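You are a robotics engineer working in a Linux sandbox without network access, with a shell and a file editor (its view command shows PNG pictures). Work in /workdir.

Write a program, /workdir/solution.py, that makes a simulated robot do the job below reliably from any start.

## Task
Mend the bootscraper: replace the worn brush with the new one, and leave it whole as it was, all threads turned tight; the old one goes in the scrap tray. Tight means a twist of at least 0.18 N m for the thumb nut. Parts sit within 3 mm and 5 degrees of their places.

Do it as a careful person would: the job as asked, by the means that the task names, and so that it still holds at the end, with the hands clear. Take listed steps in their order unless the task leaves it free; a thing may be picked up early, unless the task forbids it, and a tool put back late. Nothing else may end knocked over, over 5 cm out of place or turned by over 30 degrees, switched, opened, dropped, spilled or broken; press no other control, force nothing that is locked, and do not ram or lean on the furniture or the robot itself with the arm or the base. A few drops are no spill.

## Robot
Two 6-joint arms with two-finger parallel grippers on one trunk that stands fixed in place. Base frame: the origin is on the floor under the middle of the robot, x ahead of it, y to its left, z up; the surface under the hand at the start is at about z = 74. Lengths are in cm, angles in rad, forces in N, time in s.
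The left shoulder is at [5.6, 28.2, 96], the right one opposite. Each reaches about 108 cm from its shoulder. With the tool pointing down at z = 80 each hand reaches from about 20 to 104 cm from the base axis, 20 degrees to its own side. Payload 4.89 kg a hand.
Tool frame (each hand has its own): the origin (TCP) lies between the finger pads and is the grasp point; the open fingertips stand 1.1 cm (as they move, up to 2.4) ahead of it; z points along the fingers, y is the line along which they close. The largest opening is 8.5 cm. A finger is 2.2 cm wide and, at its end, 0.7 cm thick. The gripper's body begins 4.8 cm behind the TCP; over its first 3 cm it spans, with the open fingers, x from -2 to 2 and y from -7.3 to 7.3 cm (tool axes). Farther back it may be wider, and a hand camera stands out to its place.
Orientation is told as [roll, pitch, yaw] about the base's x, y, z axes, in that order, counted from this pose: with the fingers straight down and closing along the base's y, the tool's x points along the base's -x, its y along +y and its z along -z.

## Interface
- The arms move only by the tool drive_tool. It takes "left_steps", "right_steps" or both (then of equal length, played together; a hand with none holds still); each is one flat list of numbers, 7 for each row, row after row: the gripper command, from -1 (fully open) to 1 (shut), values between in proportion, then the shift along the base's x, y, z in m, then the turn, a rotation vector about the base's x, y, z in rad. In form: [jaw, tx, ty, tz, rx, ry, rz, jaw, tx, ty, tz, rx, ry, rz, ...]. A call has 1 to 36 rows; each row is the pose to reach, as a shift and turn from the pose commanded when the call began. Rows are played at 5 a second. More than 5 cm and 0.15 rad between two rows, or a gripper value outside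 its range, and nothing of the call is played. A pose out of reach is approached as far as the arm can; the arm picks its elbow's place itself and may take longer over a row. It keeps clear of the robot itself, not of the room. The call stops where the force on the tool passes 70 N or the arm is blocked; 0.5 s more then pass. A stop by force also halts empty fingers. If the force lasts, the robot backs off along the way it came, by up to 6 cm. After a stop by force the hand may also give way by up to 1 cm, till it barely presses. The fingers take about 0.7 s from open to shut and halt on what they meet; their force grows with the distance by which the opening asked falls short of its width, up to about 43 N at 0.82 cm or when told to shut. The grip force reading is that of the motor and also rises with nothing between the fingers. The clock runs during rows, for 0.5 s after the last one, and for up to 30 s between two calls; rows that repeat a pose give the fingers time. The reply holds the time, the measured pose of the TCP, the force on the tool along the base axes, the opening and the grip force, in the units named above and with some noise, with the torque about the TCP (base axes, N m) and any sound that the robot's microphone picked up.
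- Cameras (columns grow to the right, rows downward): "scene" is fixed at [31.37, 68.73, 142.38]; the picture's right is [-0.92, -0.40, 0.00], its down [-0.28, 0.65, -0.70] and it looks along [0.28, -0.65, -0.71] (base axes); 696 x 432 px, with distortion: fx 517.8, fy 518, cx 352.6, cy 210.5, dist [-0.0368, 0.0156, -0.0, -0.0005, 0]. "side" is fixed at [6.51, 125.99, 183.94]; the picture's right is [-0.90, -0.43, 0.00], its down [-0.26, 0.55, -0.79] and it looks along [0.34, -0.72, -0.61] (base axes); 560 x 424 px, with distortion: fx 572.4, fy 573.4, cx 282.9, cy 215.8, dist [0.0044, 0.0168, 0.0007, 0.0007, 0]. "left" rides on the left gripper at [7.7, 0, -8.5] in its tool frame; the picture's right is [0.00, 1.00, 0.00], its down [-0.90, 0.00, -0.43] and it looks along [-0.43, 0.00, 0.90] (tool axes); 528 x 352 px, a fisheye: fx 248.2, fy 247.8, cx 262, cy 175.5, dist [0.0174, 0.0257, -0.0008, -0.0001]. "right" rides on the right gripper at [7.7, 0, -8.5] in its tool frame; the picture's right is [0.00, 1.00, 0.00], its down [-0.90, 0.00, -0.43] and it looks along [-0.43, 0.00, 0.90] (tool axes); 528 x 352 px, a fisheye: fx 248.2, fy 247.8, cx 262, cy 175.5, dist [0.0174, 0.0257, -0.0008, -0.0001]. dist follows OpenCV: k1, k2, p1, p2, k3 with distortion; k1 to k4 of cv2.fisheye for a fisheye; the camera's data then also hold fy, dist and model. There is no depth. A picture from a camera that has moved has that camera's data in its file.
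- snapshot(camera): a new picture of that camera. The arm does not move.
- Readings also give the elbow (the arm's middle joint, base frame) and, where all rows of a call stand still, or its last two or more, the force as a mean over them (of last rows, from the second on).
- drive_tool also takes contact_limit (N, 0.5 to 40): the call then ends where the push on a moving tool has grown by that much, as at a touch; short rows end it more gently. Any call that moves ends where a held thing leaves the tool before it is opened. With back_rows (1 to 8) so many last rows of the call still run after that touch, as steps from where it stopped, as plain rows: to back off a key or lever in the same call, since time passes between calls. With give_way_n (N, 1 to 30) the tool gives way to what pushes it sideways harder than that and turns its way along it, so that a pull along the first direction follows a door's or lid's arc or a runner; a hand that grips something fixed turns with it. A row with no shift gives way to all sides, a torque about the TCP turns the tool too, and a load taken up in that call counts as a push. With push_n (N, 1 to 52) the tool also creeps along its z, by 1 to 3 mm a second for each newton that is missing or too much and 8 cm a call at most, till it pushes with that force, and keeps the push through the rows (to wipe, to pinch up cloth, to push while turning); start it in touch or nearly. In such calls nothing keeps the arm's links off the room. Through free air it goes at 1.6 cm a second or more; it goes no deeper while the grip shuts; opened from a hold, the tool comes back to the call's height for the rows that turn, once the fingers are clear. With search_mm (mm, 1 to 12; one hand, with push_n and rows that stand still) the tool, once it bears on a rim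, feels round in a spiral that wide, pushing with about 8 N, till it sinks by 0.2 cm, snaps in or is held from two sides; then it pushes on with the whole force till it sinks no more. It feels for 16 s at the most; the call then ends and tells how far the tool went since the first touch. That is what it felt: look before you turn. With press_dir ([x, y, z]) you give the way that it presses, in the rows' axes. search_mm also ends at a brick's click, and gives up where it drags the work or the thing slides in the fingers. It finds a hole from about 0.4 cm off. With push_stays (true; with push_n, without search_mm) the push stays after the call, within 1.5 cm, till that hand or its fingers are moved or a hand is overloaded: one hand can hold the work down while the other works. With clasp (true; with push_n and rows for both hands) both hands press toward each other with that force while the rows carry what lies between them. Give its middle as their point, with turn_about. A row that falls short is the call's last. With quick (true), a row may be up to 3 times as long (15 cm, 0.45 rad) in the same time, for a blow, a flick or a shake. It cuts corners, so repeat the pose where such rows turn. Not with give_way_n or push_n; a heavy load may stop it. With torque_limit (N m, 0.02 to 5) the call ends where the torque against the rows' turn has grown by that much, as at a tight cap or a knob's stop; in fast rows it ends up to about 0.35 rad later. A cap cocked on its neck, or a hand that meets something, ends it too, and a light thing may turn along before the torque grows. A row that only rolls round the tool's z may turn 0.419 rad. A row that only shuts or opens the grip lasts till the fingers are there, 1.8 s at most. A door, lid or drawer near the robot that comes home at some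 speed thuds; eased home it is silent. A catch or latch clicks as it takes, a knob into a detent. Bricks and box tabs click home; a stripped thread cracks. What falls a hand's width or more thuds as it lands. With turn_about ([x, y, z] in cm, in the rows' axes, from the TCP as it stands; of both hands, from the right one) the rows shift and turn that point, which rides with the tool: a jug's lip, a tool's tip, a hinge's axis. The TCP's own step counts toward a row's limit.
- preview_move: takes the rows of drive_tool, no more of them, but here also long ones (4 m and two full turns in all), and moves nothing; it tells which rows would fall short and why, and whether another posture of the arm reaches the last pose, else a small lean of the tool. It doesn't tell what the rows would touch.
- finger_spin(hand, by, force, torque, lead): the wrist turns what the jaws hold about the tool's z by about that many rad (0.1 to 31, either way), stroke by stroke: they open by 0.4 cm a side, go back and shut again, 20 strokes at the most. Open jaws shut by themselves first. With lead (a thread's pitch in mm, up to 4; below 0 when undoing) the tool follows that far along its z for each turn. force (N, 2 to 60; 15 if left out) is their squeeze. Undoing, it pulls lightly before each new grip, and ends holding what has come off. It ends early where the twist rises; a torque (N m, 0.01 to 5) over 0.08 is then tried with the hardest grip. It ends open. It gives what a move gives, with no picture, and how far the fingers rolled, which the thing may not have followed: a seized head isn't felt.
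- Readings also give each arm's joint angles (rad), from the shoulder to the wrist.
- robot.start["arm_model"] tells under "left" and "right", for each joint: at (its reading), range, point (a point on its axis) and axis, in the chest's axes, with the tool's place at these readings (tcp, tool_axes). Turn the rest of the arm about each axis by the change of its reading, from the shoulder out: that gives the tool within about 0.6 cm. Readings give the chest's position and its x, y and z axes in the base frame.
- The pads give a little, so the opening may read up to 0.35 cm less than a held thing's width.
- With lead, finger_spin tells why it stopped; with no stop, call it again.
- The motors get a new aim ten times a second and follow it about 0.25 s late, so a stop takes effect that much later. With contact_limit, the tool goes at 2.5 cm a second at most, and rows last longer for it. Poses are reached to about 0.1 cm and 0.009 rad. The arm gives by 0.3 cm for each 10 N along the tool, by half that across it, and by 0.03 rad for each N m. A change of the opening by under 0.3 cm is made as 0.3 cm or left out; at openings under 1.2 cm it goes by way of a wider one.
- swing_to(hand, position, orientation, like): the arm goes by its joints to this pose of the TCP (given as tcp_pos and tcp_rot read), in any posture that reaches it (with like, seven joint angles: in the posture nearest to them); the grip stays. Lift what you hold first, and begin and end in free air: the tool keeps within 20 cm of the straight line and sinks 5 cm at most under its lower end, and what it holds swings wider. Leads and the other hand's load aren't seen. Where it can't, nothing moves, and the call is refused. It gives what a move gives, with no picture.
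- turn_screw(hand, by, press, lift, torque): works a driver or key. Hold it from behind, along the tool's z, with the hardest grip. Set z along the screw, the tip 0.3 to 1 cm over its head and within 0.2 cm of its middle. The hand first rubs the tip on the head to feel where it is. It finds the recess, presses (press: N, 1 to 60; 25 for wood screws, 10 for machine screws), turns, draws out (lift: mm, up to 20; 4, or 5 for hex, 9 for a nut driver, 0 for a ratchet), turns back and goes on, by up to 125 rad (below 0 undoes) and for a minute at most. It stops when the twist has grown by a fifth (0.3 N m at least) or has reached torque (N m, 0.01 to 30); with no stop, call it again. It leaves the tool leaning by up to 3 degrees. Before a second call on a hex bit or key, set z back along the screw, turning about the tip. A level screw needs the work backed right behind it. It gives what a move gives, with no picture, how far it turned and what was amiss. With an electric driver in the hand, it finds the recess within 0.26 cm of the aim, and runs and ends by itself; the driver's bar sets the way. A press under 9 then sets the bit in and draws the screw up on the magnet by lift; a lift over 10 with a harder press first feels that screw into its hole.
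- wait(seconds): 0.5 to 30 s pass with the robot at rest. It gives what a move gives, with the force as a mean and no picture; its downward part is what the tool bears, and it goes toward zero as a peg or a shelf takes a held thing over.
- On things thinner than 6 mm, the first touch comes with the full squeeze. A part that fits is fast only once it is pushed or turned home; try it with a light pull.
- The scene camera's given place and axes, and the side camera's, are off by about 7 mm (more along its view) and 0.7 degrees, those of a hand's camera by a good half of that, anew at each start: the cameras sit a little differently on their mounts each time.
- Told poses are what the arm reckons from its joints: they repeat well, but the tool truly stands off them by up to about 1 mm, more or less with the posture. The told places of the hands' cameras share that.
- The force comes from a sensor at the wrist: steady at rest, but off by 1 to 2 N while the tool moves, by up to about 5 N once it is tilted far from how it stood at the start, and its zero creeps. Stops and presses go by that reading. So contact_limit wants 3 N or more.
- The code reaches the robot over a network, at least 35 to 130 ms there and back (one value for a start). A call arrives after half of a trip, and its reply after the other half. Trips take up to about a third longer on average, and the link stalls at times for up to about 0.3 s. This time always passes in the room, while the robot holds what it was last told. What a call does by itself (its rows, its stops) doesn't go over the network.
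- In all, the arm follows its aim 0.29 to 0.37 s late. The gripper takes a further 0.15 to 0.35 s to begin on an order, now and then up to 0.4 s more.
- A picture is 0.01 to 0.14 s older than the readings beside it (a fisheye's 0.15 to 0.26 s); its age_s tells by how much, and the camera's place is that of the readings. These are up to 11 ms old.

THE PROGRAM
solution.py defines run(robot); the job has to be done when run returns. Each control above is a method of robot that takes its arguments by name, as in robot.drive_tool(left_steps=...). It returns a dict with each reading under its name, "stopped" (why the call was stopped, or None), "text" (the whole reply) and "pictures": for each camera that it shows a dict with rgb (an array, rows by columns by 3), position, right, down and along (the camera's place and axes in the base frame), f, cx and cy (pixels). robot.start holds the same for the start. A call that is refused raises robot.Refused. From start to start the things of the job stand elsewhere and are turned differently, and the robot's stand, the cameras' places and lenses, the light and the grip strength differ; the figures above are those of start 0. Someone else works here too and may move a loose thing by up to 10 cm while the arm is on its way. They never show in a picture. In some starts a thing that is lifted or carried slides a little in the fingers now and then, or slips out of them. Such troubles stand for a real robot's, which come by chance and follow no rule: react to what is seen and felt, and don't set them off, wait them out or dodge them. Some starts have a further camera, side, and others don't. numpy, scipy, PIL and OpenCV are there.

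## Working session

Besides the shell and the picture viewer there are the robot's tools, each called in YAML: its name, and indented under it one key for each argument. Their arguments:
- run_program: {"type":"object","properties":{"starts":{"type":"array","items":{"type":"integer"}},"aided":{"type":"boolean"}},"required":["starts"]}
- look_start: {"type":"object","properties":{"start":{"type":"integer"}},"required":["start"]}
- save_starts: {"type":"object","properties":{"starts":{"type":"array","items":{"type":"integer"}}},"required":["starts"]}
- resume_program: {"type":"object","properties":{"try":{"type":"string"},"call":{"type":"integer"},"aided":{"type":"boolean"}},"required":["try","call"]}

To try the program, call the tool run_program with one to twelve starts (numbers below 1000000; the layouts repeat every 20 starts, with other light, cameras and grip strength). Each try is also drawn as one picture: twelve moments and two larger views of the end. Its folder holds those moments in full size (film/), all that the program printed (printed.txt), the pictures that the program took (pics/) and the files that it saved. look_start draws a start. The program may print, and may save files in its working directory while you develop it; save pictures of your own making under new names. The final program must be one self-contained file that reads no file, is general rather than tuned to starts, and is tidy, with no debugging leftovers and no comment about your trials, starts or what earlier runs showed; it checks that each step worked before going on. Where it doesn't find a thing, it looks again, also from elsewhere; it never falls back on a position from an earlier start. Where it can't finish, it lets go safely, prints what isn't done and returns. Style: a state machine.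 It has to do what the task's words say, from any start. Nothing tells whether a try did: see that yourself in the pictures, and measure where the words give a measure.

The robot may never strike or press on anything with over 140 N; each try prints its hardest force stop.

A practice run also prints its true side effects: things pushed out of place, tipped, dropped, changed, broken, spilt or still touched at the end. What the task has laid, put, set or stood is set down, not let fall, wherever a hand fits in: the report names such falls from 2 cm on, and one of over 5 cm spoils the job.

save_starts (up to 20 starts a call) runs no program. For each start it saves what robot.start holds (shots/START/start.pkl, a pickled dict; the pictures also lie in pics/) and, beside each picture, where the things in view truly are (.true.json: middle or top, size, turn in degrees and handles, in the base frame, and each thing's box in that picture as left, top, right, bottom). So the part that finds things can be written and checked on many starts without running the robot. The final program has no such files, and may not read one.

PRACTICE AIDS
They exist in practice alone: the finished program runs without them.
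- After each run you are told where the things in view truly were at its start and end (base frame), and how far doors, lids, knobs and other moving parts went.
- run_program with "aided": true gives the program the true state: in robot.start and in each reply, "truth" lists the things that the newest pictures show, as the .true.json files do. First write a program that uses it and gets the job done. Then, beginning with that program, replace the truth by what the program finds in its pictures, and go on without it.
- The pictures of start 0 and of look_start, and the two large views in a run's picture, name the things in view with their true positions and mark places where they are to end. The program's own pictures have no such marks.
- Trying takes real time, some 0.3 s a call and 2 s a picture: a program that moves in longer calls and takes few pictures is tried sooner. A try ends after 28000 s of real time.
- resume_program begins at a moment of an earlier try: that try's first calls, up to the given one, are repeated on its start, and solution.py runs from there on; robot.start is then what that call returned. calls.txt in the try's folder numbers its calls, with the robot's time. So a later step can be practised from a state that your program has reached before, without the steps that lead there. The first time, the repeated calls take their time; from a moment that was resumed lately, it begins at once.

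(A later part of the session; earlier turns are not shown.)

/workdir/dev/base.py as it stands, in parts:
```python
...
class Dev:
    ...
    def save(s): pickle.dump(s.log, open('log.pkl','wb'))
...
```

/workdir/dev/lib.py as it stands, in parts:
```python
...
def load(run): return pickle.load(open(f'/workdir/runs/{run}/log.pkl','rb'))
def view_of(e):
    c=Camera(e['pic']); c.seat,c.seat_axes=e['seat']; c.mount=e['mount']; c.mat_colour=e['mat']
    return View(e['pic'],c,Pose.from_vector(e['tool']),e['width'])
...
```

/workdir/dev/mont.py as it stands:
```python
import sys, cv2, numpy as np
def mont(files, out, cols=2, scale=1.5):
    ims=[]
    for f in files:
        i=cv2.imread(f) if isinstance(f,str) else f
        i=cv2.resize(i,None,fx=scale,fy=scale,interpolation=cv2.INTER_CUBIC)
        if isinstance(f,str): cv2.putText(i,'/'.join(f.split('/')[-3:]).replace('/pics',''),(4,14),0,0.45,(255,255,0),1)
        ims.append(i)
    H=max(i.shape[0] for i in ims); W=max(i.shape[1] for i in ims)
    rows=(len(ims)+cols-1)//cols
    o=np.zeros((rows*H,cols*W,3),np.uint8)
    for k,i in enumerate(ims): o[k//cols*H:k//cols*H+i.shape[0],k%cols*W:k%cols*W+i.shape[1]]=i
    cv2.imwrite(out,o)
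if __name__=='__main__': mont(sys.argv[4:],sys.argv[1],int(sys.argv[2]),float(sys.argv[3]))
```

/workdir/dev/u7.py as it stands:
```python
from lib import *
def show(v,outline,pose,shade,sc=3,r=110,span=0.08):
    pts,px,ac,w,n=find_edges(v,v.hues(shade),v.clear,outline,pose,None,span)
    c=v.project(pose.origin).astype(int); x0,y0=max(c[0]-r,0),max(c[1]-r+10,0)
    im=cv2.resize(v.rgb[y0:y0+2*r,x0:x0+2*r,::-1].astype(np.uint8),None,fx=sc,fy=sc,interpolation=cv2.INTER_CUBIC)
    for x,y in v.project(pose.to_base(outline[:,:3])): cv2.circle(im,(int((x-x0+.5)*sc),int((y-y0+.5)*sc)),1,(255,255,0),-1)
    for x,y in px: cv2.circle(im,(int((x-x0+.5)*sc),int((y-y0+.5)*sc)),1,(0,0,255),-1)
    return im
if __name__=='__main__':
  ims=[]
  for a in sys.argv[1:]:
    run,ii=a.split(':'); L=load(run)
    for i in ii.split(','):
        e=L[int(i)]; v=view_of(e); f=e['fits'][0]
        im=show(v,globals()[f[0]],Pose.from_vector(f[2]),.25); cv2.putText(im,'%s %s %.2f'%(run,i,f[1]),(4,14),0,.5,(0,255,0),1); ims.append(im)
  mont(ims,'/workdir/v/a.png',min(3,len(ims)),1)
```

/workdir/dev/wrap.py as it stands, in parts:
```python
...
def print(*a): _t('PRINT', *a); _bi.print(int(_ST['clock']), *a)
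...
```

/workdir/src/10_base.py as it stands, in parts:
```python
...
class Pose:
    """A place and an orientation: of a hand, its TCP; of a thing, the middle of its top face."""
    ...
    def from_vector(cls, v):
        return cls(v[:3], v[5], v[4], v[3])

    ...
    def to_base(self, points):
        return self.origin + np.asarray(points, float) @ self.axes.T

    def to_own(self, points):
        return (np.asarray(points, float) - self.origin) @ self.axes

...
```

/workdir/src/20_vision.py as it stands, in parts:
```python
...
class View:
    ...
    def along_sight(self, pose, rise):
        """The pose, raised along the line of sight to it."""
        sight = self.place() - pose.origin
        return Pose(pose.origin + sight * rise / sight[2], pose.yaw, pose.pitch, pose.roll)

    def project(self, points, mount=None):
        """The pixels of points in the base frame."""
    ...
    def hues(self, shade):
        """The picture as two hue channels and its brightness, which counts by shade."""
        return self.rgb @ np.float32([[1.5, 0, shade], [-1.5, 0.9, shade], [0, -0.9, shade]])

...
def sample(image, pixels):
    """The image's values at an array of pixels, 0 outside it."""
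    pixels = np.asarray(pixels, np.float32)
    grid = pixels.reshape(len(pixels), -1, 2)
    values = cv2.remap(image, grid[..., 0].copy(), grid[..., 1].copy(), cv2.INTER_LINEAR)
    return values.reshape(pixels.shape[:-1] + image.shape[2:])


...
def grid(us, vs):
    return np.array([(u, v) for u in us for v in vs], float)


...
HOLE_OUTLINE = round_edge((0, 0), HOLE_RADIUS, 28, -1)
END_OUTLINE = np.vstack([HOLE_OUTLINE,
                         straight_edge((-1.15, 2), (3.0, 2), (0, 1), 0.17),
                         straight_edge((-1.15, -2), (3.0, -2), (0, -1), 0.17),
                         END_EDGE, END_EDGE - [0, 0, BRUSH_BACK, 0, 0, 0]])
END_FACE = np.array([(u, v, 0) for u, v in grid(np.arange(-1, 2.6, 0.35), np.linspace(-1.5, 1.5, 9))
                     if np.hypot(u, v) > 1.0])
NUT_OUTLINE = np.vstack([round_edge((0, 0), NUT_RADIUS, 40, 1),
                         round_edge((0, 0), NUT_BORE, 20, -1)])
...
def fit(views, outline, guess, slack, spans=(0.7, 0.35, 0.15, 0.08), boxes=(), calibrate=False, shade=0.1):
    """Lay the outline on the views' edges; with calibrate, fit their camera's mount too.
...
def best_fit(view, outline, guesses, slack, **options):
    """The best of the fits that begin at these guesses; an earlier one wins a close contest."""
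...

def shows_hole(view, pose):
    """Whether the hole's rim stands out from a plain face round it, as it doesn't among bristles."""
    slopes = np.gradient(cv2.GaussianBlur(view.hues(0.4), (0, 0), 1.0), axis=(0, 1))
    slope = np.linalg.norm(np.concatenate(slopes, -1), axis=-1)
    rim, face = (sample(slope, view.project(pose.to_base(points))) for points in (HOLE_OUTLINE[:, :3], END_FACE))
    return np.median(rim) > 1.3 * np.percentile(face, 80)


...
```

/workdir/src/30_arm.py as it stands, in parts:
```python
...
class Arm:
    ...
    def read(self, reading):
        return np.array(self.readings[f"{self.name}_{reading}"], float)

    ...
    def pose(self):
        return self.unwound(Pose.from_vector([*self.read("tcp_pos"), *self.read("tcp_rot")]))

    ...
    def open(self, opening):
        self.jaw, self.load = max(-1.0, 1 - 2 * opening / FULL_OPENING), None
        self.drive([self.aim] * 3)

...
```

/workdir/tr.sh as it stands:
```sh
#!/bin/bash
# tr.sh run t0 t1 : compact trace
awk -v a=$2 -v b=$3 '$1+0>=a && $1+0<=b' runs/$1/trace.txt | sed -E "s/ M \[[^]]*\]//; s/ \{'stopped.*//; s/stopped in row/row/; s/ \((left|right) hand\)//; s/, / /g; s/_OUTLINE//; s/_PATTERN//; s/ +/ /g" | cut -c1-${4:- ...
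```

View /workdir/v/a.png

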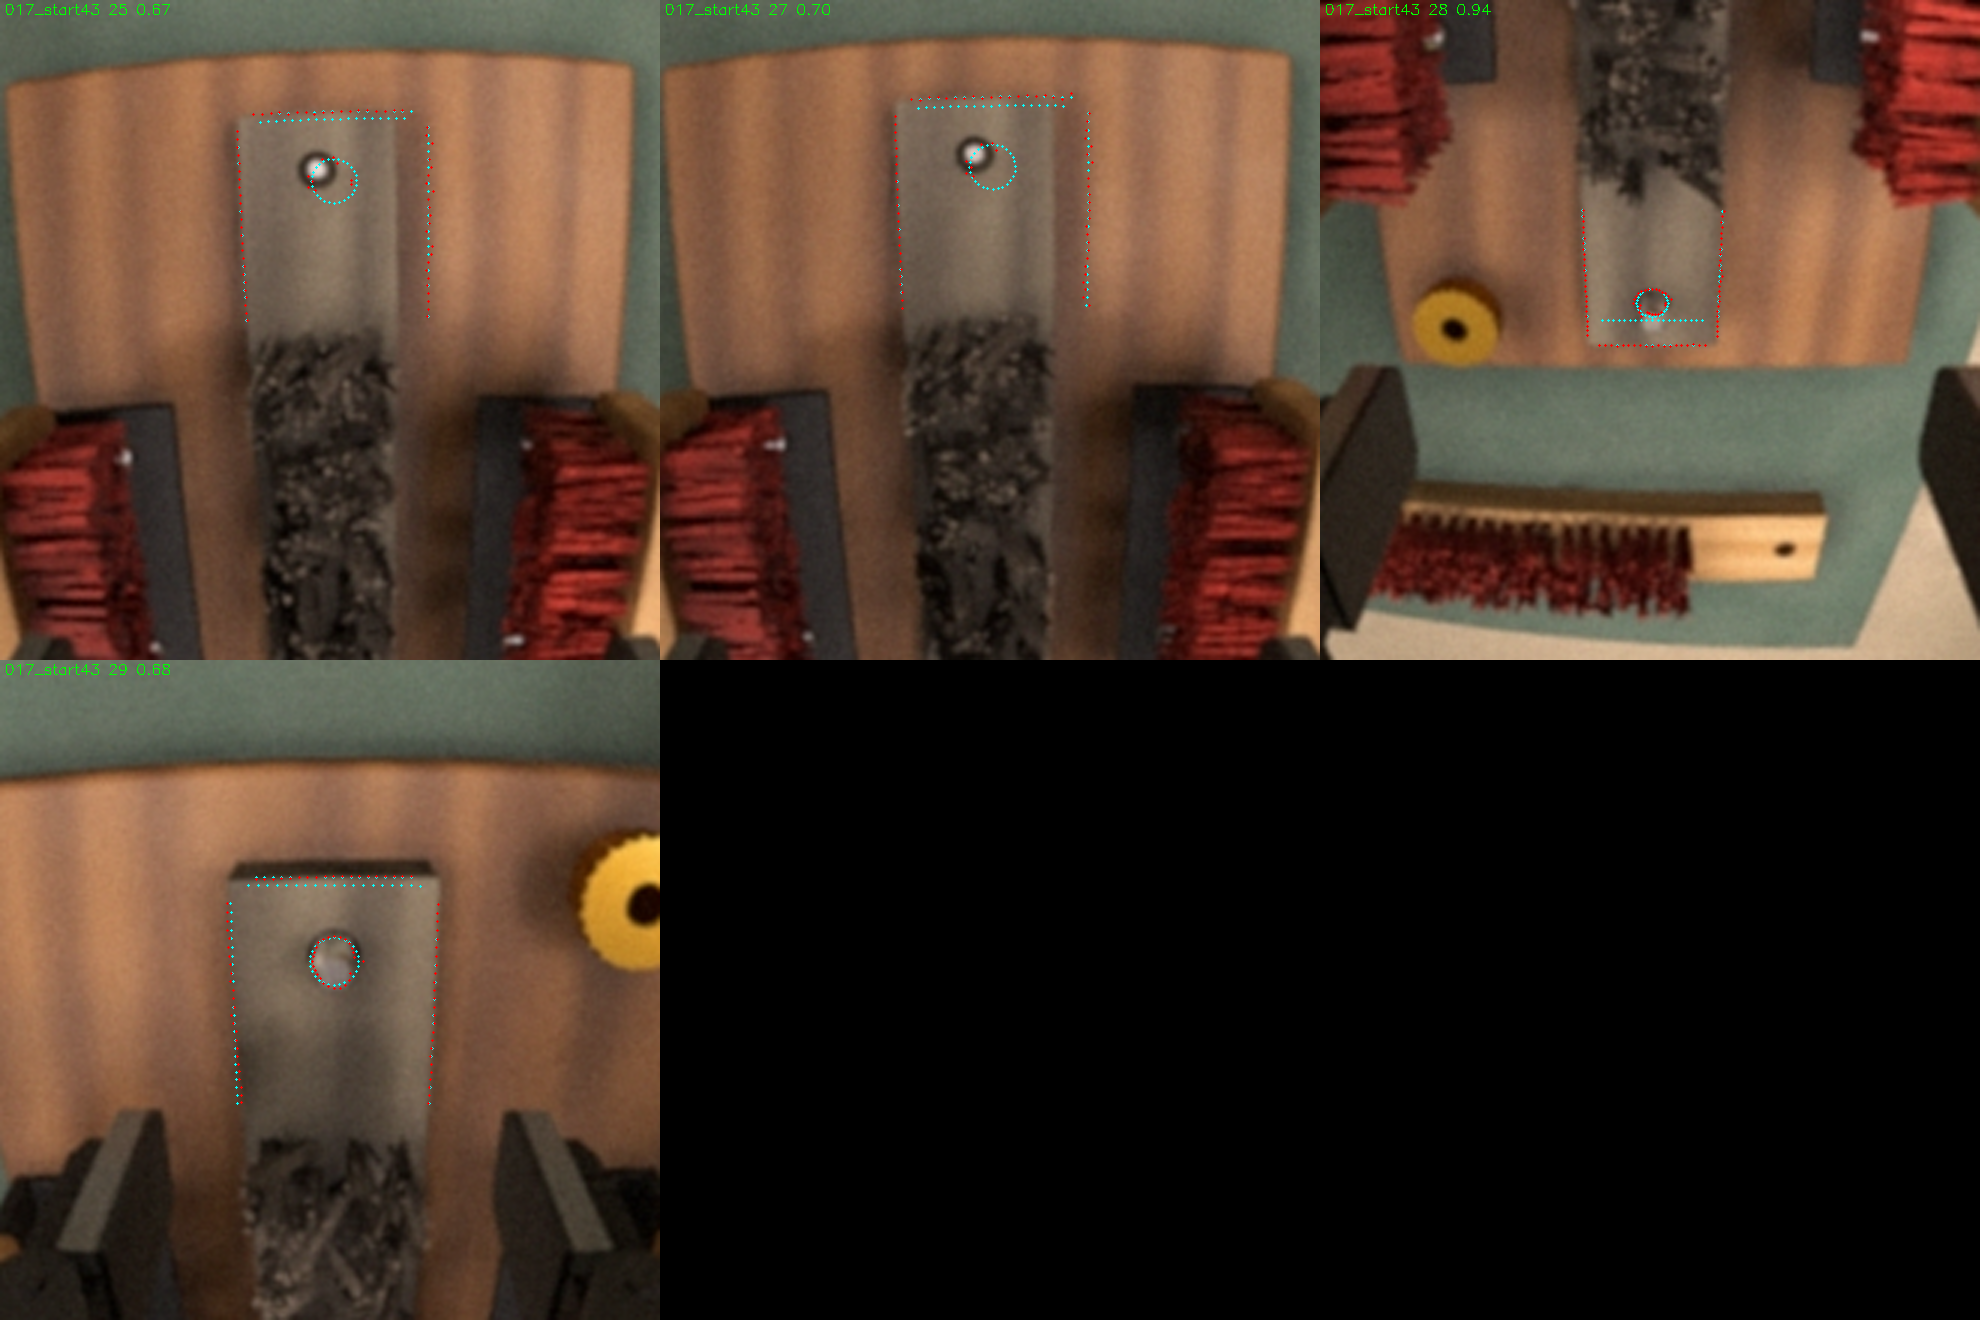

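```bash
cd /workdir/dev && cat mkcases.py bench.py bench_neg.py; cat > w1.py <<'E'
from lib import *
from u7 import show
L=load('017_start43')
ims=[]
for i in (25,27):
    e=L[i]; v=view_of(e); f=e['fits'][0]
    for g in f[3]:
        r=fit([v],END_OUTLINE,Pose.from_vector(g),f[4],spans=(0.45, 0.22, 0.11, 0.06), shade=0.25)
        print(i,Pose.from_vector(g),'%.2f'%r.share,r.pose)
E
python3 w1.py
```

```text
from lib import *
import os
cases=[]
for d in sorted(glob.glob('/workdir/runs/*/log.pkl')):
    run=d.split('/')[-2]
    if int(run[:3])<13: continue
    seen=set(); known={}
    for i,e in enumerate(load(run)):
        for t in e['truth'] or []:
            if 'centre' in t: known[t['name']]=t
        for name,share,pose,guesses,slack in e.get('fits',[]):
            if name!='END_OUTLINE': continue
            g=Pose.from_vector(guesses[0]); best=None
            for n in ('worn brush','new brush'):
                t=known.get(n)
                if not t: continue
                for sg in (1,-1):
                    p=(Pose(t['centre'],np.radians(t['yaw']),sg*np.radians(t['tilt']))@Pose([0,0,-0.4])).facing(g.yaw)@NEAR_HOLE
                    dd=np.linalg.norm(p.origin-pose[:3])
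                    if best is None or dd<best[0]: best=(dd,p,n,t['tilt'])
            if best is None: continue
            key=(tuple(np.round(e['tool'][:3]/1.5)),slack,tuple(np.round(best[1].origin)))
            if key in seen: continue
            seen.add(key)
            cases.append(dict(run=run,i=i,e={k:e[k] for k in('pic','seat','mount','mat','tool','width')},share=share,pose=pose,guesses=guesses,slack=slack,true=best[1].vector,name=best[2],tilt=best[3]))
pickle.dump(cases,open('/workdir/dev/cases.pkl','wb'))
print(len(cases))
from collections import Counter
print(Counter((c['slack'],c['name']) for c in cases))
for c in cases:
    er=Pose.from_vector(c['true']).to_own(c['pose'][:3])
    if c['share']<0.85 or abs(er[2])>0.45 or np.hypot(*er[:2])>0.45: print(c['run'],c['i'],c['name'],c['slack'][2],'%.2f'%c['share'],er,c['tilt'])
from lib import *
import lib
from multiprocessing import Pool
cases=pickle.load(open('/workdir/dev/cases.pkl','rb'))
shares=[]
def one(c):
    v=view_of(c['e']); t=time.time(); got=[]
    bf=lib.best_fit
    def spy(*a,**k):
        r=bf(*a,**k); got.append(r); return r
    lib.best_fit=spy
    p=lib.fit_end(v,[Pose.from_vector(g) for g in c['guesses']],c['slack'])
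    lib.best_fit=bf
    r=max(got,key=lambda r:r.share); q=p or r.pose
    return p is not None,r.share,Pose.from_vector(c['true']).to_own(q.origin),time.time()-t,q.vector
def bench(show=True):
    with Pool(2) as P: R=P.map(one,cases,8)
    for sl in (0.5,1.0,2.0):
        rr=[(c,r) for c,r in zip(cases,R) if c['slack'][2]==sl and np.hypot(*Pose.from_vector(c['true']).to_own(c['guesses'][0][:3])[:2])<4]
        E=np.array([r[2] for c,r in rr if r[0]]); S=np.array([r[1] for c,r in rr])
        print(sl,'n',len(rr),'fail',sum(not r[0] for c,r in rr),'share p0/p5/p50',np.percentile(S,[0,5,50]),'mean',E.mean(0),'sd',E.std(0),'t %.2f'%np.mean([r[3] for c,r in rr]))
        if show:
            for c,r in rr:
                if not r[0] or abs(r[2][2])>0.45 or np.hypot(*r[2][:2])>0.4: print('   ',c['run'],c['i'],c['name'],r[0],'%.2f'%r[1],r[2])
    return R
if __name__=='__main__': bench()
import bench
from bench import *
rng=np.random.default_rng(0)
cs=[]
for c in cases[::2]:
    c=dict(c); d=[rng.uniform(3,8),0,0] if rng.random()<.4 else [rng.uniform(-2,6),rng.choice([-1,1])*rng.uniform(2,6),0]
    c['guesses']=[(Pose.from_vector(g)@Pose(d)).vector for g in c['guesses']]; c['d']=d; cs.append(c)
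with Pool(2) as P: R=P.map(one,cs,4)
for sl in (.5,1.,2.):
    S=[r[1] for c,r in zip(cs,R) if c['slack'][2]==sl and np.linalg.norm(r[2])>.6]
    print(sl,len(S),np.percentile(S,[50,90,97,100]))
for c,r in zip(cs,R):
    if r[1]>.62 and np.linalg.norm(r[2])>.6: print(c['run'],c['i'],c['name'],c['slack'][2],'%.2f'%r[1],r[2])
25 [57.86 5.72 77.20 | 0.0 0.0 -84.00] 0.36 [57.61 5.26 76.35 | 0.0 -0.0 -82.29]
25 [57.81 6.22 77.20 | 0.0 0.0 -84.00] 0.59 [57.48 6.42 76.07 | -0.0 -0.1 -82.56]
25 [57.92 5.22 77.20 | 0.0 0.0 -84.00] 0.57 [57.52 4.89 78.15 | -0.0 -0.0 -82.42]
25 [57.76 6.72 77.20 | 0.0 0.0 -84.00] 0.53 [57.73 6.88 72.27 | 0.0 -0.0 -82.45]
25 [57.97 4.73 77.20 | 0.0 0.0 -84.00] 0.31 [57.65 4.52 77.04 | -0.0 -0.0 -82.32]
25 [57.71 7.21 77.20 | 0.0 0.0 -84.00] 0.31 [57.33 7.19 76.72 | -0.0 -0.0 -82.61]
25 [58.02 4.23 77.20 | 0.0 0.0 -84.00] 0.30 [57.65 4.52 77.13 | -0.0 -0.0 -82.32]
25 [57.86 5.69 79.70 | 0.0 0.0 -84.00] 0.67 [57.81 5.83 81.55 | -0.0 0.1 -82.68]
25 [57.81 6.13 79.70 | 0.0 0.0 -84.00] 0.69 [57.80 5.83 81.52 | -0.0 0.1 -82.65]
25 [57.91 5.25 79.70 | 0.0 0.0 -84.00] 0.56 [57.94 4.78 81.51 | 0.0 0.1 -82.50]
25 [57.77 6.56 79.70 | 0.0 0.0 -84.00] 0.49 [57.72 6.62 81.59 | -0.0 0.0 -82.88]
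25 [57.95 4.82 79.70 | 0.0 0.0 -84.00] 0.53 [57.94 4.78 81.49 | 0.0 0.1 -82.51]
25 [57.72 7.00 79.70 | 0.0 0.0 -84.00] 0.54 [57.69 6.86 81.65 | -0.0 0.0 -82.89]
25 [58.00 4.38 79.70 | 0.0 0.0 -84.00] 0.49 [57.99 4.45 81.51 | 0.0 0.1 -82.50]
27 [57.86 5.32 77.20 | 0.0 0.0 -84.00] 0.32 [57.60 5.01 77.02 | 0.0 -0.0 -82.63]
27 [57.81 5.82 77.20 | 0.0 0.0 -84.00] 0.31 [57.55 5.63 76.67 | -0.0 -0.0 -82.56]
27 [57.92 4.82 77.20 | 0.0 0.0 -84.00] 0.57 [57.51 4.92 78.15 | -0.0 -0.0 -82.72]
27 [57.76 6.32 77.20 | 0.0 0.0 -84.00] 0.59 [57.49 6.47 76.07 | 0.1 -0.0 -82.46]
27 [57.97 4.33 77.20 | 0.0 0.0 -84.00] 0.56 [57.56 4.52 78.17 | -0.0 0.1 -82.71]
27 [57.71 6.81 77.20 | 0.0 0.0 -84.00] 0.52 [57.77 7.04 72.12 | 0.1 0.0 -82.45]
27 [58.02 3.83 77.20 | 0.0 0.0 -84.00] 0.54 [57.60 4.23 78.15 | -0.0 0.1 -82.71]
27 [57.85 5.29 79.70 | 0.0 0.0 -84.00] 0.51 [57.93 4.91 81.73 | 0.0 0.1 -82.83]
27 [57.80 5.73 79.70 | 0.0 0.0 -84.00] 0.70 [57.82 5.76 81.72 | 0.1 -0.0 -82.79]
27 [57.90 4.86 79.70 | 0.0 0.0 -84.00] 0.51 [57.95 4.72 81.73 | 0.0 0.2 -82.77]
27 [57.76 6.17 79.70 | 0.0 0.0 -84.00] 0.70 [57.82 5.76 81.72 | 0.1 -0.0 -82.80]
27 [57.94 4.42 79.70 | 0.0 0.0 -84.00] 0.46 [57.99 4.41 81.75 | 0.0 0.1 -82.59]
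27 [57.71 6.61 79.70 | 0.0 0.0 -84.00] 0.57 [57.70 6.79 81.77 | -0.0 0.0 -83.02]
27 [57.99 3.98 79.70 | 0.0 0.0 -84.00] 0.42 [58.02 4.17 81.72 | 0.0 0.2 -82.72]
```

```bash
cd /workdir/dev && python3 mkcases.py | cut -c1-120 | tail -60
```

```text
017_start41 265 new brush 2.0 0.37 [ 10.78 -13.17  -8.4 ] 95
017_start43 25 worn brush 2.0 0.67 [0.34 0.47 3.35] 0
017_start43 29 worn brush 1.0 0.68 [ 0.27 -0.16 -0.11] 0
017_start43 30 worn brush 0.5 0.85 [ 0.1  -0.12 -0.03] 0
017_start43 39 worn brush 2.0 0.39 [ 8.57 -0.49 13.37] 95
017_start43 51 worn brush 2.0 0.47 [10.91 -0.06 -7.37] 95
017_start43 51 worn brush 2.0 0.57 [ 8.89 -0.24  8.14] 95
017_start43 54 worn brush 2.0 0.42 [  9.86  16.39 -26.5 ] 95
017_start43 57 worn brush 2.0 0.34 [ 9.38 -0.43 13.6 ] 95
017_start43 60 worn brush 2.0 0.12 [  9.95   6.7  -24.82] 95
017_start43 77 worn brush 2.0 0.23 [ 13.15  14.98 -29.18] 95
017_start43 133 worn brush 2.0 0.26 [  9.97   0.48 -12.98] 95
017_start43 142 worn brush 2.0 0.54 [ 10.36  -0.49 -12.8 ] 95
017_start43 146 worn brush 2.0 0.47 [12.02 15.45 27.79] 95
017_start43 152 worn brush 2.0 0.00 [ 10.13   6.74 -22.17] 95
017_start43 200 worn brush 2.0 0.13 [ 8.27  6.63 25.37] 95
017_start44 31 worn brush 2.0 0.85 [ 0.08  0.08 -0.05] 0
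017_start44 52 new brush 0.5 0.77 [0.09 0.06 0.02] 0
017_start44 53 new brush 0.5 0.77 [ 0.11  0.07 -0.03] 0
017_start44 63 new brush 0.5 0.81 [ 0.1   0.04 -0.07] 0
017_start45 72 new brush 2.0 0.88 [0.38 0.23 1.81] 0
017_start47 34 worn brush 2.0 0.88 [ 0.08  0.26 -1.  ] 13
017_start47 35 worn brush 2.0 0.92 [-0.31  0.03  0.62] 13
017_start47 36 worn brush 1.0 0.88 [ 0.18  0.22 -1.19] 13
017_start47 37 worn brush 0.5 0.46 [ 0.25  0.1  -1.19] 13
017_start47 41 worn brush 2.0 0.87 [ 0.09  0.12 -1.02] 13
017_start47 43 worn brush 1.0 0.83 [ 0.18  0.07 -1.14] 13
017_start47 44 worn brush 0.5 0.54 [ 0.23  0.19 -1.17] 13
017_start47 47 worn brush 2.0 0.53 [-1.17  0.69 -1.37] 13
017_start47 49 worn brush 2.0 0.54 [-1.45 -0.32 -2.29] 13
017_start47 57 worn brush 1.0 0.80 [ 0.13  0.14 -1.16] 13
017_start47 58 worn brush 0.5 0.55 [ 0.24  0.01 -1.21] 13
017_start47 59 worn brush 0.5 0.57 [ 0.23  0.08 -0.84] 11
017_start47 65 worn brush 0.5 0.50 [ 0.29  0.18 -1.24] 13
017_start47 68 worn brush 2.0 0.87 [ 0.18  0.15 -1.27] 13
017_start47 70 worn brush 1.0 0.77 [ 0.23  0.16 -1.24] 13
017_start47 72 worn brush 0.5 0.58 [ 0.17  0.1  -0.71] 11
017_start47 80 worn brush 0.5 0.60 [ 0.19  0.28 -0.82] 11
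017_start47 81 worn brush 0.5 0.58 [ 0.21  0.16 -0.79] 11
017_start47 82 worn brush 0.5 0.60 [ 0.27  0.08 -1.53] 8
017_start47 83 worn brush 0.5 0.58 [ 0.21  0.25 -1.5 ] 8
017_start47 92 new brush 2.0 0.19 [22.64 13.3   3.61] 0
017_start47 108 new brush 2.0 1.00 [-0.1  -0.06 -0.63] 7
017_start47 114 new brush 0.5 1.00 [ 0.13 -0.01 -0.53] 3
017_start47 115 new brush 0.5 1.00 [ 0.04  0.12 -0.5 ] 3
017_start47 116 new brush 0.5 1.00 [0.03 0.15 0.59] 3
017_start48 31 worn brush 2.0 0.77 [ 2.42 -0.83  8.13] 49
017_start48 39 worn brush 2.0 0.00 [-23.04  23.61  36.78] 49
017_start48 42 worn brush 2.0 0.10 [ 0.66 27.61  9.76] 49
017_start48 45 worn brush 2.0 0.37 [ 13.87 -36.16   4.08] 49
017_start48 65 worn brush 2.0 0.30 [ 12.44 -30.44  -2.72] 49
017_start48 86 worn brush 2.0 0.22 [ 18.97 -42.62 -11.91] 49
017_start48 86 worn brush 2.0 0.41 [-0.07 42.48  9.16] 49
017_start48 89 worn brush 2.0 0.26 [ 15.42 -34.89  -5.  ] 49
017_start48 109 worn brush 2.0 0.34 [ 13.5  -30.4    3.71] 49
017_start48 148 worn brush 2.0 0.28 [-20.21  23.47 -38.59] 49
017_start48 175 worn brush 2.0 0.00 [-1.11 47.14 11.56] 49
017_start48 175 worn brush 2.0 0.26 [  0.58  46.81 -12.39] 49
017_start48 195 worn brush 2.0 0.36 [ 13.64 -30.91  -2.38] 49
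017_start48 244 worn brush 2.0 0.27 [ 12.74 -30.32   2.94] 49
```

```bash
cd /workdir/dev && cat > bench2.py <<'E'
from lib import *
import lib, os
from multiprocessing import Pool
cases=[c for c in pickle.load(open('/workdir/dev/cases.pkl','rb')) if c['tilt']<15 and np.hypot(*Pose.from_vector(c['true']).to_own(c['guesses'][0][:3])[:2])<3]
def contrast(view, pose, shifts, q=30):
    slopes = np.gradient(cv2.GaussianBlur(view.hues(0.4), (0, 0), 1.0), axis=(0, 1))
    slope = np.linalg.norm(np.concatenate(slopes, -1), axis=-1)
    rim, face = (sample(slope, view.project(pose.to_base(shifts[:, None] + points))) for points in (HOLE_OUTLINE[:, :3], END_FACE))
    return np.percentile(rim, q, axis=1) / (np.percentile(face, 80, axis=1) + 0.5)
SH=np.array([(u,v,0) for u in np.arange(-2,2.01,.08) for v in np.arange(-1.2,1.21,.08)])
def one(c):
    v=view_of(c['e']); g=Pose.from_vector(c['guesses'][0]); T=Pose.from_vector(c['true']); out=[]
    for q in (15,30,50):
        t=time.time(); s=contrast(v,g,SH,q); k=s.argmax(); h=g@Pose(SH[k])
        at=v.along_sight(h,T.origin[2]-h.origin[2])
        far=np.linalg.norm(SH-SH[k],axis=1)>0.9
        out.append([s[k],s[far].max(),*T.to_own(at.origin)[:2],time.time()-t])
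    return out
if __name__=='__main__':
    with Pool(2) as P: R=np.array(P.map(one,cases,8))
    print(len(cases))
    for j,q in enumerate((15,30,50)):
        r=R[:,j]; d=np.hypot(r[:,2],r[:,3])
        print('q',q,'peak p0/2/50',np.percentile(r[:,0],[0,2,50]),'second p50/98/100',np.percentile(r[:,1],[50,98,100]),'err p50/95/99',np.percentile(d,[50,95,99]),'n>0.45',(d>.45).sum(),'t',r[:,4].mean())
    r=R[:,1]
    for c,x in zip(cases,r):
        if np.hypot(x[2],x[3])>.45 or x[0]<1.5: print(c['run'],c['i'],c['name'],c['slack'][2],c['tilt'],'%.2f'%c['share'],x[:4])
E
time python3 bench2.py
```

```text
848
q 15 peak p0/2/50 [1.12 1.58 5.68] second p50/98/100 [0.68 1.17 1.54] err p50/95/99 [0.09 0.22 0.61] n>0.45 16 t 0.03316000244527493
q 30 peak p0/2/50 [1.35 1.81 6.36] second p50/98/100 [0.91 1.63 2.02] err p50/95/99 [0.09 0.22 0.64] n>0.45 15 t 0.033062412491384544
q 50 peak p0/2/50 [1.6  2.33 7.18] second p50/98/100 [1.37 2.79 3.73] err p50/95/99 [0.09 0.22 0.68] n>0.45 19 t 0.03295122874232958
015_start12 22 worn brush 2.0 0 0.90 [ 1.4   1.29 -0.06  0.21]
015_start13 22 worn brush 2.0 0 0.97 [ 1.71  1.13 -0.68 -0.1 ]
015_start15 22 worn brush 2.0 0 0.91 [ 1.47  1.3  -0.85 -0.16]
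016_start13 22 worn brush 2.0 0 0.89 [ 1.88  1.08 -0.59 -0.09]
016_start30 22 worn brush 2.0 0 0.93 [ 1.8   1.47 -0.79 -0.16]
017_start41 21 worn brush 2.0 0 0.88 [1.35 1.13 0.04 0.1 ]
017_start43 28 worn brush 2.0 0 0.94 [ 1.64  1.31 -1.9  -2.  ]
017_start47 35 worn brush 2.0 13 0.92 [ 2.59  1.04 -0.67  0.01]
017_start47 36 worn brush 1.0 13 0.88 [ 6.28  0.9  -0.51  0.21]
017_start47 37 worn brush 0.5 13 0.46 [ 6.08  0.76 -0.59  0.03]
017_start47 44 worn brush 0.5 13 0.54 [ 6.68  0.69 -0.61  0.15]
017_start47 57 worn brush 1.0 13 0.80 [ 6.61  0.83 -0.47  0.08]
017_start47 58 worn brush 0.5 13 0.55 [ 6.26  0.73 -0.67 -0.04]
017_start47 65 worn brush 0.5 13 0.50 [ 6.09  0.75 -0.64  0.12]
017_start47 70 worn brush 1.0 13 0.77 [ 5.78  0.76 -0.46  0.12]
017_start47 82 worn brush 0.5 8 0.60 [ 5.32  0.71 -0.96  0.02]
017_start47 83 worn brush 0.5 8 0.58 [ 4.91  0.84 -1.    0.2 ]
real	0m53.317s
user	1m20.599s
sys	0m14.668s
```

```bash
cd /workdir/dev && cat > bench3.py <<'E'
from bench2 import *
def new_fit(view, guesses, slack):
    found = best_fit(view, END_OUTLINE, guesses, slack, spans=(0.45, 0.22, 0.11, 0.06), shade=0.25)
    stage=0
    if found.share < 0.93:
        hole = guesses[0] @ Pose(SH[contrast(view, guesses[0], SH, 15).argmax()])
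        guesses = [view.along_sight(hole, rise * slack[2]) for rise in (0, 0.5, -0.5, 1, -1, 1.5, -1.5, 2)]
        again = best_fit(view, END_OUTLINE, guesses, slack, spans=(0.15, 0.08, 0.06), shade=0.7)
        stage=1+(again.share>found.share)
        found = max(found, again, key=lambda f: f.share)
    return found,stage
def job(a):
    k,mode=a; c=cases[k]; rng=np.random.default_rng(k)
    v=view_of(c['e']); T=Pose.from_vector(c['true'])
    d=[0,0,0]
    if mode==1: d=rng.normal(0,1,3)*np.array([.3,.3,.3])*min(c['slack'][2],1.2)
    if mode==2: d=[rng.uniform(4,8),0,0] if rng.random()<.4 else [rng.uniform(-2,6),rng.choice([-1,1])*rng.uniform(2.5,6),0]
    t=time.time(); f,st=new_fit(v,[Pose.from_vector(g)@Pose(d) for g in c['guesses']],c['slack'])
    return [k,mode,f.share,st,*T.to_own(f.pose.origin),*[contrast(v,f.pose,np.zeros((1,3)),q)[0] for q in (15,30,50)],time.time()-t]
if __name__=='__main__':
    n=len(cases); jobs=[(k,0) for k in range(n)]+[(k,1) for k in range(n) if cases[k]['slack'][2]>.6 or k%4==0]+[(k,2) for k in range(0,n,6)]
    with Pool(2) as P: R=np.array(P.map(job,jobs,8))
    np.save('b3.npy',R)
E
time python3 bench3.py; cat > b3show.py <<'E'
from bench2 import *
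R=np.load('b3.npy')
for m in (0,1):
    r=R[R[:,1]==m]; tilt=np.array([cases[int(k)]['tilt'] for k in r[:,0]]); r=r[tilt<5]
    bad=(np.hypot(r[:,4],r[:,5])>.45)|(abs(r[:,6])>.7)
    g=r[~bad]
    print('mode',m,len(r),'bad',bad.sum(),'stage',np.bincount(r[:,3].astype(int)),'share p0/1/5',np.percentile(g[:,2],[0,1,5]),'contrast min',g[:,7:10].min(0),'p1',np.percentile(g[:,7:10],1,axis=0),'t',r[:,10].mean(),r[:,10].max())
    for x in r[bad|(r[:,2]<.8)]: c=cases[int(x[0])]; print('  ',c['run'],c['i'],c['name'],c['slack'][2],x[2:10])
r=R[R[:,1]==2]; r=r[np.linalg.norm(r[:,4:7],axis=1)>.8]
print('neg',len(r),np.percentile(r[:,2],[50,90,100])); print(r[r[:,2]>.6][:,2:10])
E
python3 b3show.py
```

```text
mode 0 796 bad 0 stage [634  38 124] share p0/1/5 [0.73 0.83 0.89] contrast min [0.86 0.99 1.41] p1 [1.06 1.46 1.82] t 0.35068276659328135 2.445344924926758
   015_start13 30 worn brush 0.5 [0.73 2.   0.08 0.07 0.03 3.68 3.85 4.1 ]
   016_start22 46 new brush 0.5 [ 0.78  1.    0.04 -0.03 -0.1   3.47  3.74  4.12]
   017_start41 53 new brush 0.5 [0.79 2.   0.03 0.12 0.03 3.64 4.66 5.95]
   017_start43 29 worn brush 1.0 [ 0.74  2.    0.3  -0.15 -0.23  1.99  2.27  3.16]
mode 1 435 bad 2 stage [326  22  87] share p0/1/5 [0.74 0.85 0.9 ] contrast min [0.87 1.12 1.41] p1 [0.97 1.25 1.62] t 0.4510911651041316 2.318302631378174
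   016_start24 24 worn brush 2.0 [0.85 1.   0.89 0.12 1.39 0.86 1.27 1.55]
   017_start43 28 worn brush 2.0 [ 0.75  1.   -0.87 -0.16 -0.11  0.78  1.17  1.54]
   017_start43 29 worn brush 1.0 [ 0.74  2.    0.3  -0.15 -0.23  1.99  2.27  3.16]
neg 142 [0.47 0.71 0.84]
[[ 0.74  1.    7.6   0.03 -0.02  0.64  0.71  0.8 ]
 [ 0.67  1.    5.7   0.01  0.2   0.24  0.39  0.57]
 [ 0.78  1.    7.5  -0.07  0.47  0.42  0.53  0.68]
 [ 0.71  1.    6.74  0.05  0.01  0.22  0.29  0.42]
 [ 0.75  2.    6.65  1.09  0.97  0.25  0.51  0.78]
 [ 0.68  1.    5.86  0.03  0.03  0.43  0.49  0.53]
 [ 0.61  2.    1.99 -1.86  3.28  0.62  1.06  1.19]
 [ 0.78  2.    8.39  1.16 -0.01  0.44  0.56  0.69]
 [ 0.72  1.    7.95  0.11  0.49  0.23  0.35  0.5 ]
 [ 0.73  2.    9.76 -0.25 -0.15  0.6   0.85  0.96]
 [ 0.69  2.    3.67 -4.73  0.69  0.52  0.78  0.94]
 [ 0.67  2.    3.77 -1.74 -0.37  1.06  1.14  1.43]
 [ 0.64  2.    7.71 -0.6   0.55  0.46  0.73  0.99]
 [ 0.66  1.    4.6  -0.1  -0.07  0.26  0.44  0.81]
 [ 0.78  1.    6.83  0.05 -0.22  0.41  0.64  0.81]
 [ 0.68  2.   11.2   0.38 -3.69  0.7   0.86  1.06]
 [ 0.84  2.   -1.54  6.69 -0.94  2.31  2.53  2.75]
 [ 0.67  2.    4.85 -2.02  0.3   0.61  0.82  1.2 ]
 [ 0.66  1.    8.66  0.11 -1.56  0.52  0.63  0.7 ]
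 [ 0.78  1.    5.47  0.07  0.21  0.24  0.39  0.41]
 [ 0.66  2.    2.91  4.01  2.72  0.5   0.62  0.87]
 [ 0.73  2.    5.74 -2.63  0.99  0.28  0.39  0.56]
 [ 0.69  1.    0.05  4.27 -3.34  0.24  0.28  0.3 ]
 [ 0.65  2.    3.7  -0.01 -0.06  0.45  0.52  0.7 ]
 [ 0.67  2.    9.71  0.27 -0.51  0.6   0.76  1.1 ]
 [ 0.65  1.    6.93  0.    0.21  0.38  0.47  0.67]
 [ 0.77  2.    6.7   0.05 -0.19  0.53  0.77  0.85]
 [ 0.75  2.    1.94 -0.47 -4.47  0.88  1.17  1.55]
 [ 0.69  2.    6.63 -0.05 -0.25  0.59  0.77  0.86]
 [ 0.76  1.    8.27  0.02  0.26  0.45  0.55  0.63]
 [ 0.62  2.    3.14  5.48 -3.08  0.6   0.73  0.84]
 [ 0.63  2.    6.65  4.28 -2.01  1.03  1.16  1.29]
 [ 0.68  1.    8.65  0.   -0.17  0.33  0.44  0.57]
 [ 0.69  1.   -1.28  5.55  1.55  0.3   0.41  0.51]
 [ 0.8   1.    6.64 -0.02  0.01  0.45  0.52  0.73]]
real	6m15.359s
user	11m45.526s
sys	0m13.056s
```

```bash
cd /workdir && cat runs/017_start54/printed.txt | head -8; ./tr.sh 017_start54 600 760 150 | grep -v "^ *[0-9.]* #" | grep -A28 "INJECTED drop in start_nut" | head -40; for s in 42 44 47; do echo == $s; head -7 runs/017_start$s/printed.txt | cut -c1-130; grep "TRUTH thumb" runs/017_start$s/trace.txt | tail -2; done
```

```text
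399 INJECTED drop in lay_nut_aside at [12.07 -3.94 6.30 | -0.1 0.2 -154.93] w 0.0
399 lay_nut_aside: the right hand lost what it held
408 look_at_nut_to_remove: there is no room for a grip
411 look_at_nut_to_remove: there is no room for a grip
419 look_at_nut_to_remove: there is no room for a grip
422 look_at_nut_to_remove: there is no room for a grip
425 look_at_nut_to_remove: there is no room for a grip
428 look_at_nut_to_remove: there is no room for a grip
== 42
280 INJECTED drop in lay_nut_aside at [11.52 -0.57 6.76 | -0.1 -0.1 -117.18] w 0.0
280 lay_nut_aside: the right hand lost what it held
364 look_at_nut_to_remove: the nut wasn't found
444 look_at_nut_to_remove: the nut wasn't found
523 look_at_nut_to_remove: the nut wasn't found
602 look_at_nut_to_remove: the nut wasn't found
681 look_at_nut_to_remove: the nut wasn't found
 274.9      TRUTH thumb nut [58.4, -20.5, 80.9] -24.0 1
 291.8      TRUTH thumb nut [57.3, -20.8, 79.4] -44.0 52
== 44
302 INJECTED drop in lay_nut_aside at [12.31 -5.63 6.40 | -0.1 -0.1 -173.69] w 0.0
302 lay_nut_aside: the right hand lost what it held
374 INJECTED drop in scrap_worn_brush at [-31.21 -8.62 6.24 | -0.1 0.8 35.22] w 0.0
374 scrap_worn_brush: the left hand lost what it held
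501 INJECTED drop in fit_new_brush at [19.40 -15.60 6.17 | -0.0 0.0 80.53] w 0.0
501 fit_new_brush: the right hand lost what it held
636 INJECTED drop in start_nut at [12.11 -4.66 6.60 | -0.2 0.2 -179.85] w 0.0
 631.3      TRUTH thumb nut [59.6, -12.8, 80.9] 104.0 1
 642.9      TRUTH thumb nut [60.0, -10.4, 78.0] -82.0 90
== 47
403 INJECTED drop in lay_nut_aside at [12.27 -5.73 6.21 | -0.2 0.0 -173.66] w 0.0
403 lay_nut_aside: the right hand lost what it held
473 INJECTED drop in scrap_worn_brush at [-33.03 -11.02 6.14 | 0.2 0.8 50.95] w 0.0
473 scrap_worn_brush: the left hand lost what it held
512 scrap_worn_brush: the worn brush tipped in the fingers
546 scrap_worn_brush: the worn brush doesn't show in the fingers
616 scrap_worn_brush: the worn brush doesn't show in the fingers
 973.4      TRUTH thumb nut [51.6, -17.9, 77.4] -173.0 180
1158.9      TRUTH thumb nut [51.6, -17.9, 81.1] -172.0 180
```

```bash
cd /workdir && ./tr.sh 017_start54 399 412 150 | head -20; ./tr.sh 017_start54 0 8 | grep "TRUTH scraper fr"
```

```text
 399.9 #74 drive r 3 [49.82 -16.17 82.9] [-0.001 0.003 2.087] F [0.0 -0.1 0.7] w 0.0 25.5 
 399.9 PRINT INJECTED drop in lay_nut_aside at [12.07 -3.94 6.30 | -0.1 0.2 -154.93] w 0.0
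 399.9 PRINT lay_nut_aside: the right hand lost what it held
 401.6 #75 drive r 3 [49.82 -16.17 82.9] [-0.001 0.003 2.087] F [-0.2 -0.1 0.8] w 1.47 0.0 
 401.6 >> look_at_nut_to_remove
 401.6 > find right nut
 403.2 #76 drive r 4 [49.76 -16.18 89.52] [-0.001 0.003 2.087] F [0.0 -0.2 0.2] w 1.47 0.0 
 404.7 #77 drive r 4 [51.61 -19.52 99.02] [0.0 0.002 2.089] F [-0.1 -0.2 0.4] w 8.51 0.0 
 405.8 TRUTH thumb nut [50.3 -16.1 77.4] -133.0 0
 405.8 look 18 right [51.61 -19.51 99.02 | -0.1 0.1 119.69]
 405.8 search NUT 0.99 [50.35 -16.26 78.20 | 0.0 0.0 94.50]
 407.6 #80 drive r 5 [50.7 -20.19 99.03] [-0.003 0.002 1.646] F [-0.1 0.2 0.6] w 8.51 0.1 
 408.6 look 19 right [50.70 -20.18 99.03 | -0.1 0.1 94.37]
 408.6 search NUT 0.99 [50.35 -16.26 78.20 | 0.0 0.0 94.50]
 408.6 best NUT 1.00 n1 [50.33 -16.16 78.20 | -0.0 0.0 107.47] moved [0.10 0.01 -0.00 | -0.0 0.0 12.97]
 408.6 fit BOARD 0.75 [52.80 -3.87 76.60 | 0.0 0.0 -85.74] moved [0.04 0.00 -0.00 | -0.0 0.0 -0.24] 
 408.6 > straddle_nut
 408.6 PRINT look_at_nut_to_remove: there is no room for a grip
 408.6 >> look_at_nut_to_remove
 408.6 > find right nut
 6.8 TRUTH scraper frame [52.8 -3.8 79.8] -85.0 0
```

```bash
cd /workdir && python3 - <<'E'
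import re
p='src/20_vision.py'; s=open(p).read()
i=s.index('def shows_hole'); 
s=s[:i]+'''def hole_contrast(view, pose, shifts):
    """For each shift of a brush's end, how much its hole's rim stands out from the plain face round it."""
    slopes = np.gradient(cv2.GaussianBlur(view.hues(0.4), (0, 0), 1.0), axis=(0, 1))
    slope = np.linalg.norm(np.concatenate(slopes, -1), axis=-1)
    rim, face = (sample(slope, view.project(pose.to_base(shifts[:, None] + points)))
                 for points in (HOLE_OUTLINE[:, :3], END_FACE))
    return np.median(rim, axis=1) / (np.percentile(face, 80, axis=1) + 0.5)


def fit_end(view, guesses, slack):
    """The pose of the hole in a brush's end, or None."""
    found = best_fit(view, END_OUTLINE, guesses, slack, spans=(0.45, 0.22, 0.11, 0.06), shade=0.25)
    if found.share < 0.93:
        # A side may have caught on a shadow, or be dim: begin again from the hole, and go by brightness too.
        hole = guesses[0] @ Pose(HOLE_SHIFTS[hole_contrast(view, guesses[0], HOLE_SHIFTS).argmax()])
        guesses = [view.along_sight(hole, rise * slack[2]) for rise in (0, 0.5, -0.5, 1, -1, 1.5, -1.5, 2)]
        again = best_fit(view, END_OUTLINE, guesses, slack, spans=(0.15, 0.08, 0.06), shade=0.7)
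        found = max(found, again, key=lambda f: f.share)
    if found.share > 0.65 and hole_contrast(view, found.pose, np.zeros((1, 3)))[0] > 1.25:
        return found.pose
    return None
'''
s=s.replace('''NUT_OUTLINE = np.vstack''','''HOLE_SHIFTS = np.array([(u, v, 0) for u, v in grid(np.arange(-2, 2, 0.08), np.arange(-1.2, 1.2, 0.08))])
NUT_OUTLINE = np.vstack''')
open(p,'w').write(s)
E
cd dev && python3 u7.py 017_start47:34,35,36,37,58,82 && ../tr.sh 017_start47 473 548 150 2>/dev/null | head -0; cd .. && ./tr.sh 017_start47 484 515 150 | grep -v "^ *[0-9.]* #"
```

```text
 485.9 look 33 left [49.24 21.18 99.04 | 0.2 -0.3 -39.02]
 485.9 search WORN_BRUSH 0.90 [52.30 18.69 77.20 | 0.0 0.0 141.00]
 488.6 look 34 left [49.19 21.23 89.53 | 0.0 0.0 -38.90]
 488.6 best END 0.88 n14 [43.64 25.35 79.90 | 0.3 0.7 -38.04] moved [0.57 -0.28 2.70 | 0.3 0.7 0.96]
 488.6 fit HOLE 1.00 [43.58 25.29 79.90 | 0.3 0.7 -38.04] moved [-0.01 -0.08 -0.00 | 0.0 0.0 0.00] 
 488.6 best END 0.97 n1 [43.58 25.32 79.63 | 0.7 -0.0 -36.88] moved [-0.01 0.03 -0.27 | 0.4 -0.7 1.16]
 492.5 look 35 left [58.75 13.90 89.45 | 0.1 -0.2 -36.90]
 492.5 best END 0.92 n21 [61.59 10.96 76.25 | -0.9 -1.8 140.94] moved [-0.02 0.68 -3.37 | -0.9 -1.8 -2.18]
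 492.5 fit HOLE 1.00 [61.60 10.92 76.25 | -0.9 -1.8 140.94] moved [-0.03 0.02 -0.00 | -0.0 -0.0 0.00] 
 492.5 best END 0.94 n1 [61.61 10.93 76.18 | -2.2 -3.5 140.75] moved [-0.01 -0.01 -0.08 | -1.4 -1.7 -0.21]
 492.5 fit BOARD 1.00 [58.03 -6.27 76.60 | 0.0 0.0 -92.50] moved [0.11 -0.10 0.00 | 0.0 0.0 -0.06] 
 492.5 >> scrap_worn_brush
 492.5 > pick_brush left worn brush
 500.5 look 36 left [45.93 23.45 84.10 | -0.1 0.1 -38.56]
 500.5 best END 0.88 n12 [43.66 25.28 79.69 | 1.5 8.2 -38.36] moved [-0.09 0.02 0.08 | 1.5 -0.3 0.25]
 500.5 fit HOLE 1.00 [43.63 25.24 79.69 | 1.5 8.2 -38.36] moved [0.00 -0.05 -0.00 | 0.0 -0.0 -0.00] 
 500.5 best END 0.91 n5 [43.65 25.28 79.71 | 3.4 8.0 -38.23] moved [-0.01 0.04 0.01 | 1.9 -0.2 0.13]
 507.6 look 37 left [45.81 23.53 80.25 | 0.0 0.1 -38.10]
 507.6 best END 0.46 n16 [43.64 25.14 79.68 | 0.0 8.6 -38.12] moved [0.08 -0.07 -0.02 | 0.0 0.6 -0.02]
 507.6 fit HOLE 0.86 [43.54 25.09 79.69 | 0.0 8.6 -38.12] moved [-0.04 -0.11 0.00 | 0.0 -0.0 -0.00] 
 507.6 best END 0.66 n5 [43.39 25.22 80.15 | 0.0 9.6 -38.13] moved [-0.27 0.01 0.42 | 0.0 1.0 -0.00]
 507.6 hold [8.40 -0.17 -2.01 | 0.0 9.5 -0.02]
 512.3 TRUTH worn brush [52.5 18.2 79.7] -38.0 13
 512.3 look 38 left [45.80 23.55 82.17 | 0.0 0.0 -38.10]
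 512.3 best END 0.94 n1 [43.66 25.22 81.86 | 0.0 12.7 -38.18] moved [0.27 -0.00 -0.16 | 0.1 3.2 -0.08]
 512.3 hold [8.51 -0.02 -2.84 | 0.0 12.7 -0.08]
 512.3 PRINT scrap_worn_brush: the worn brush tipped in the fingers
```

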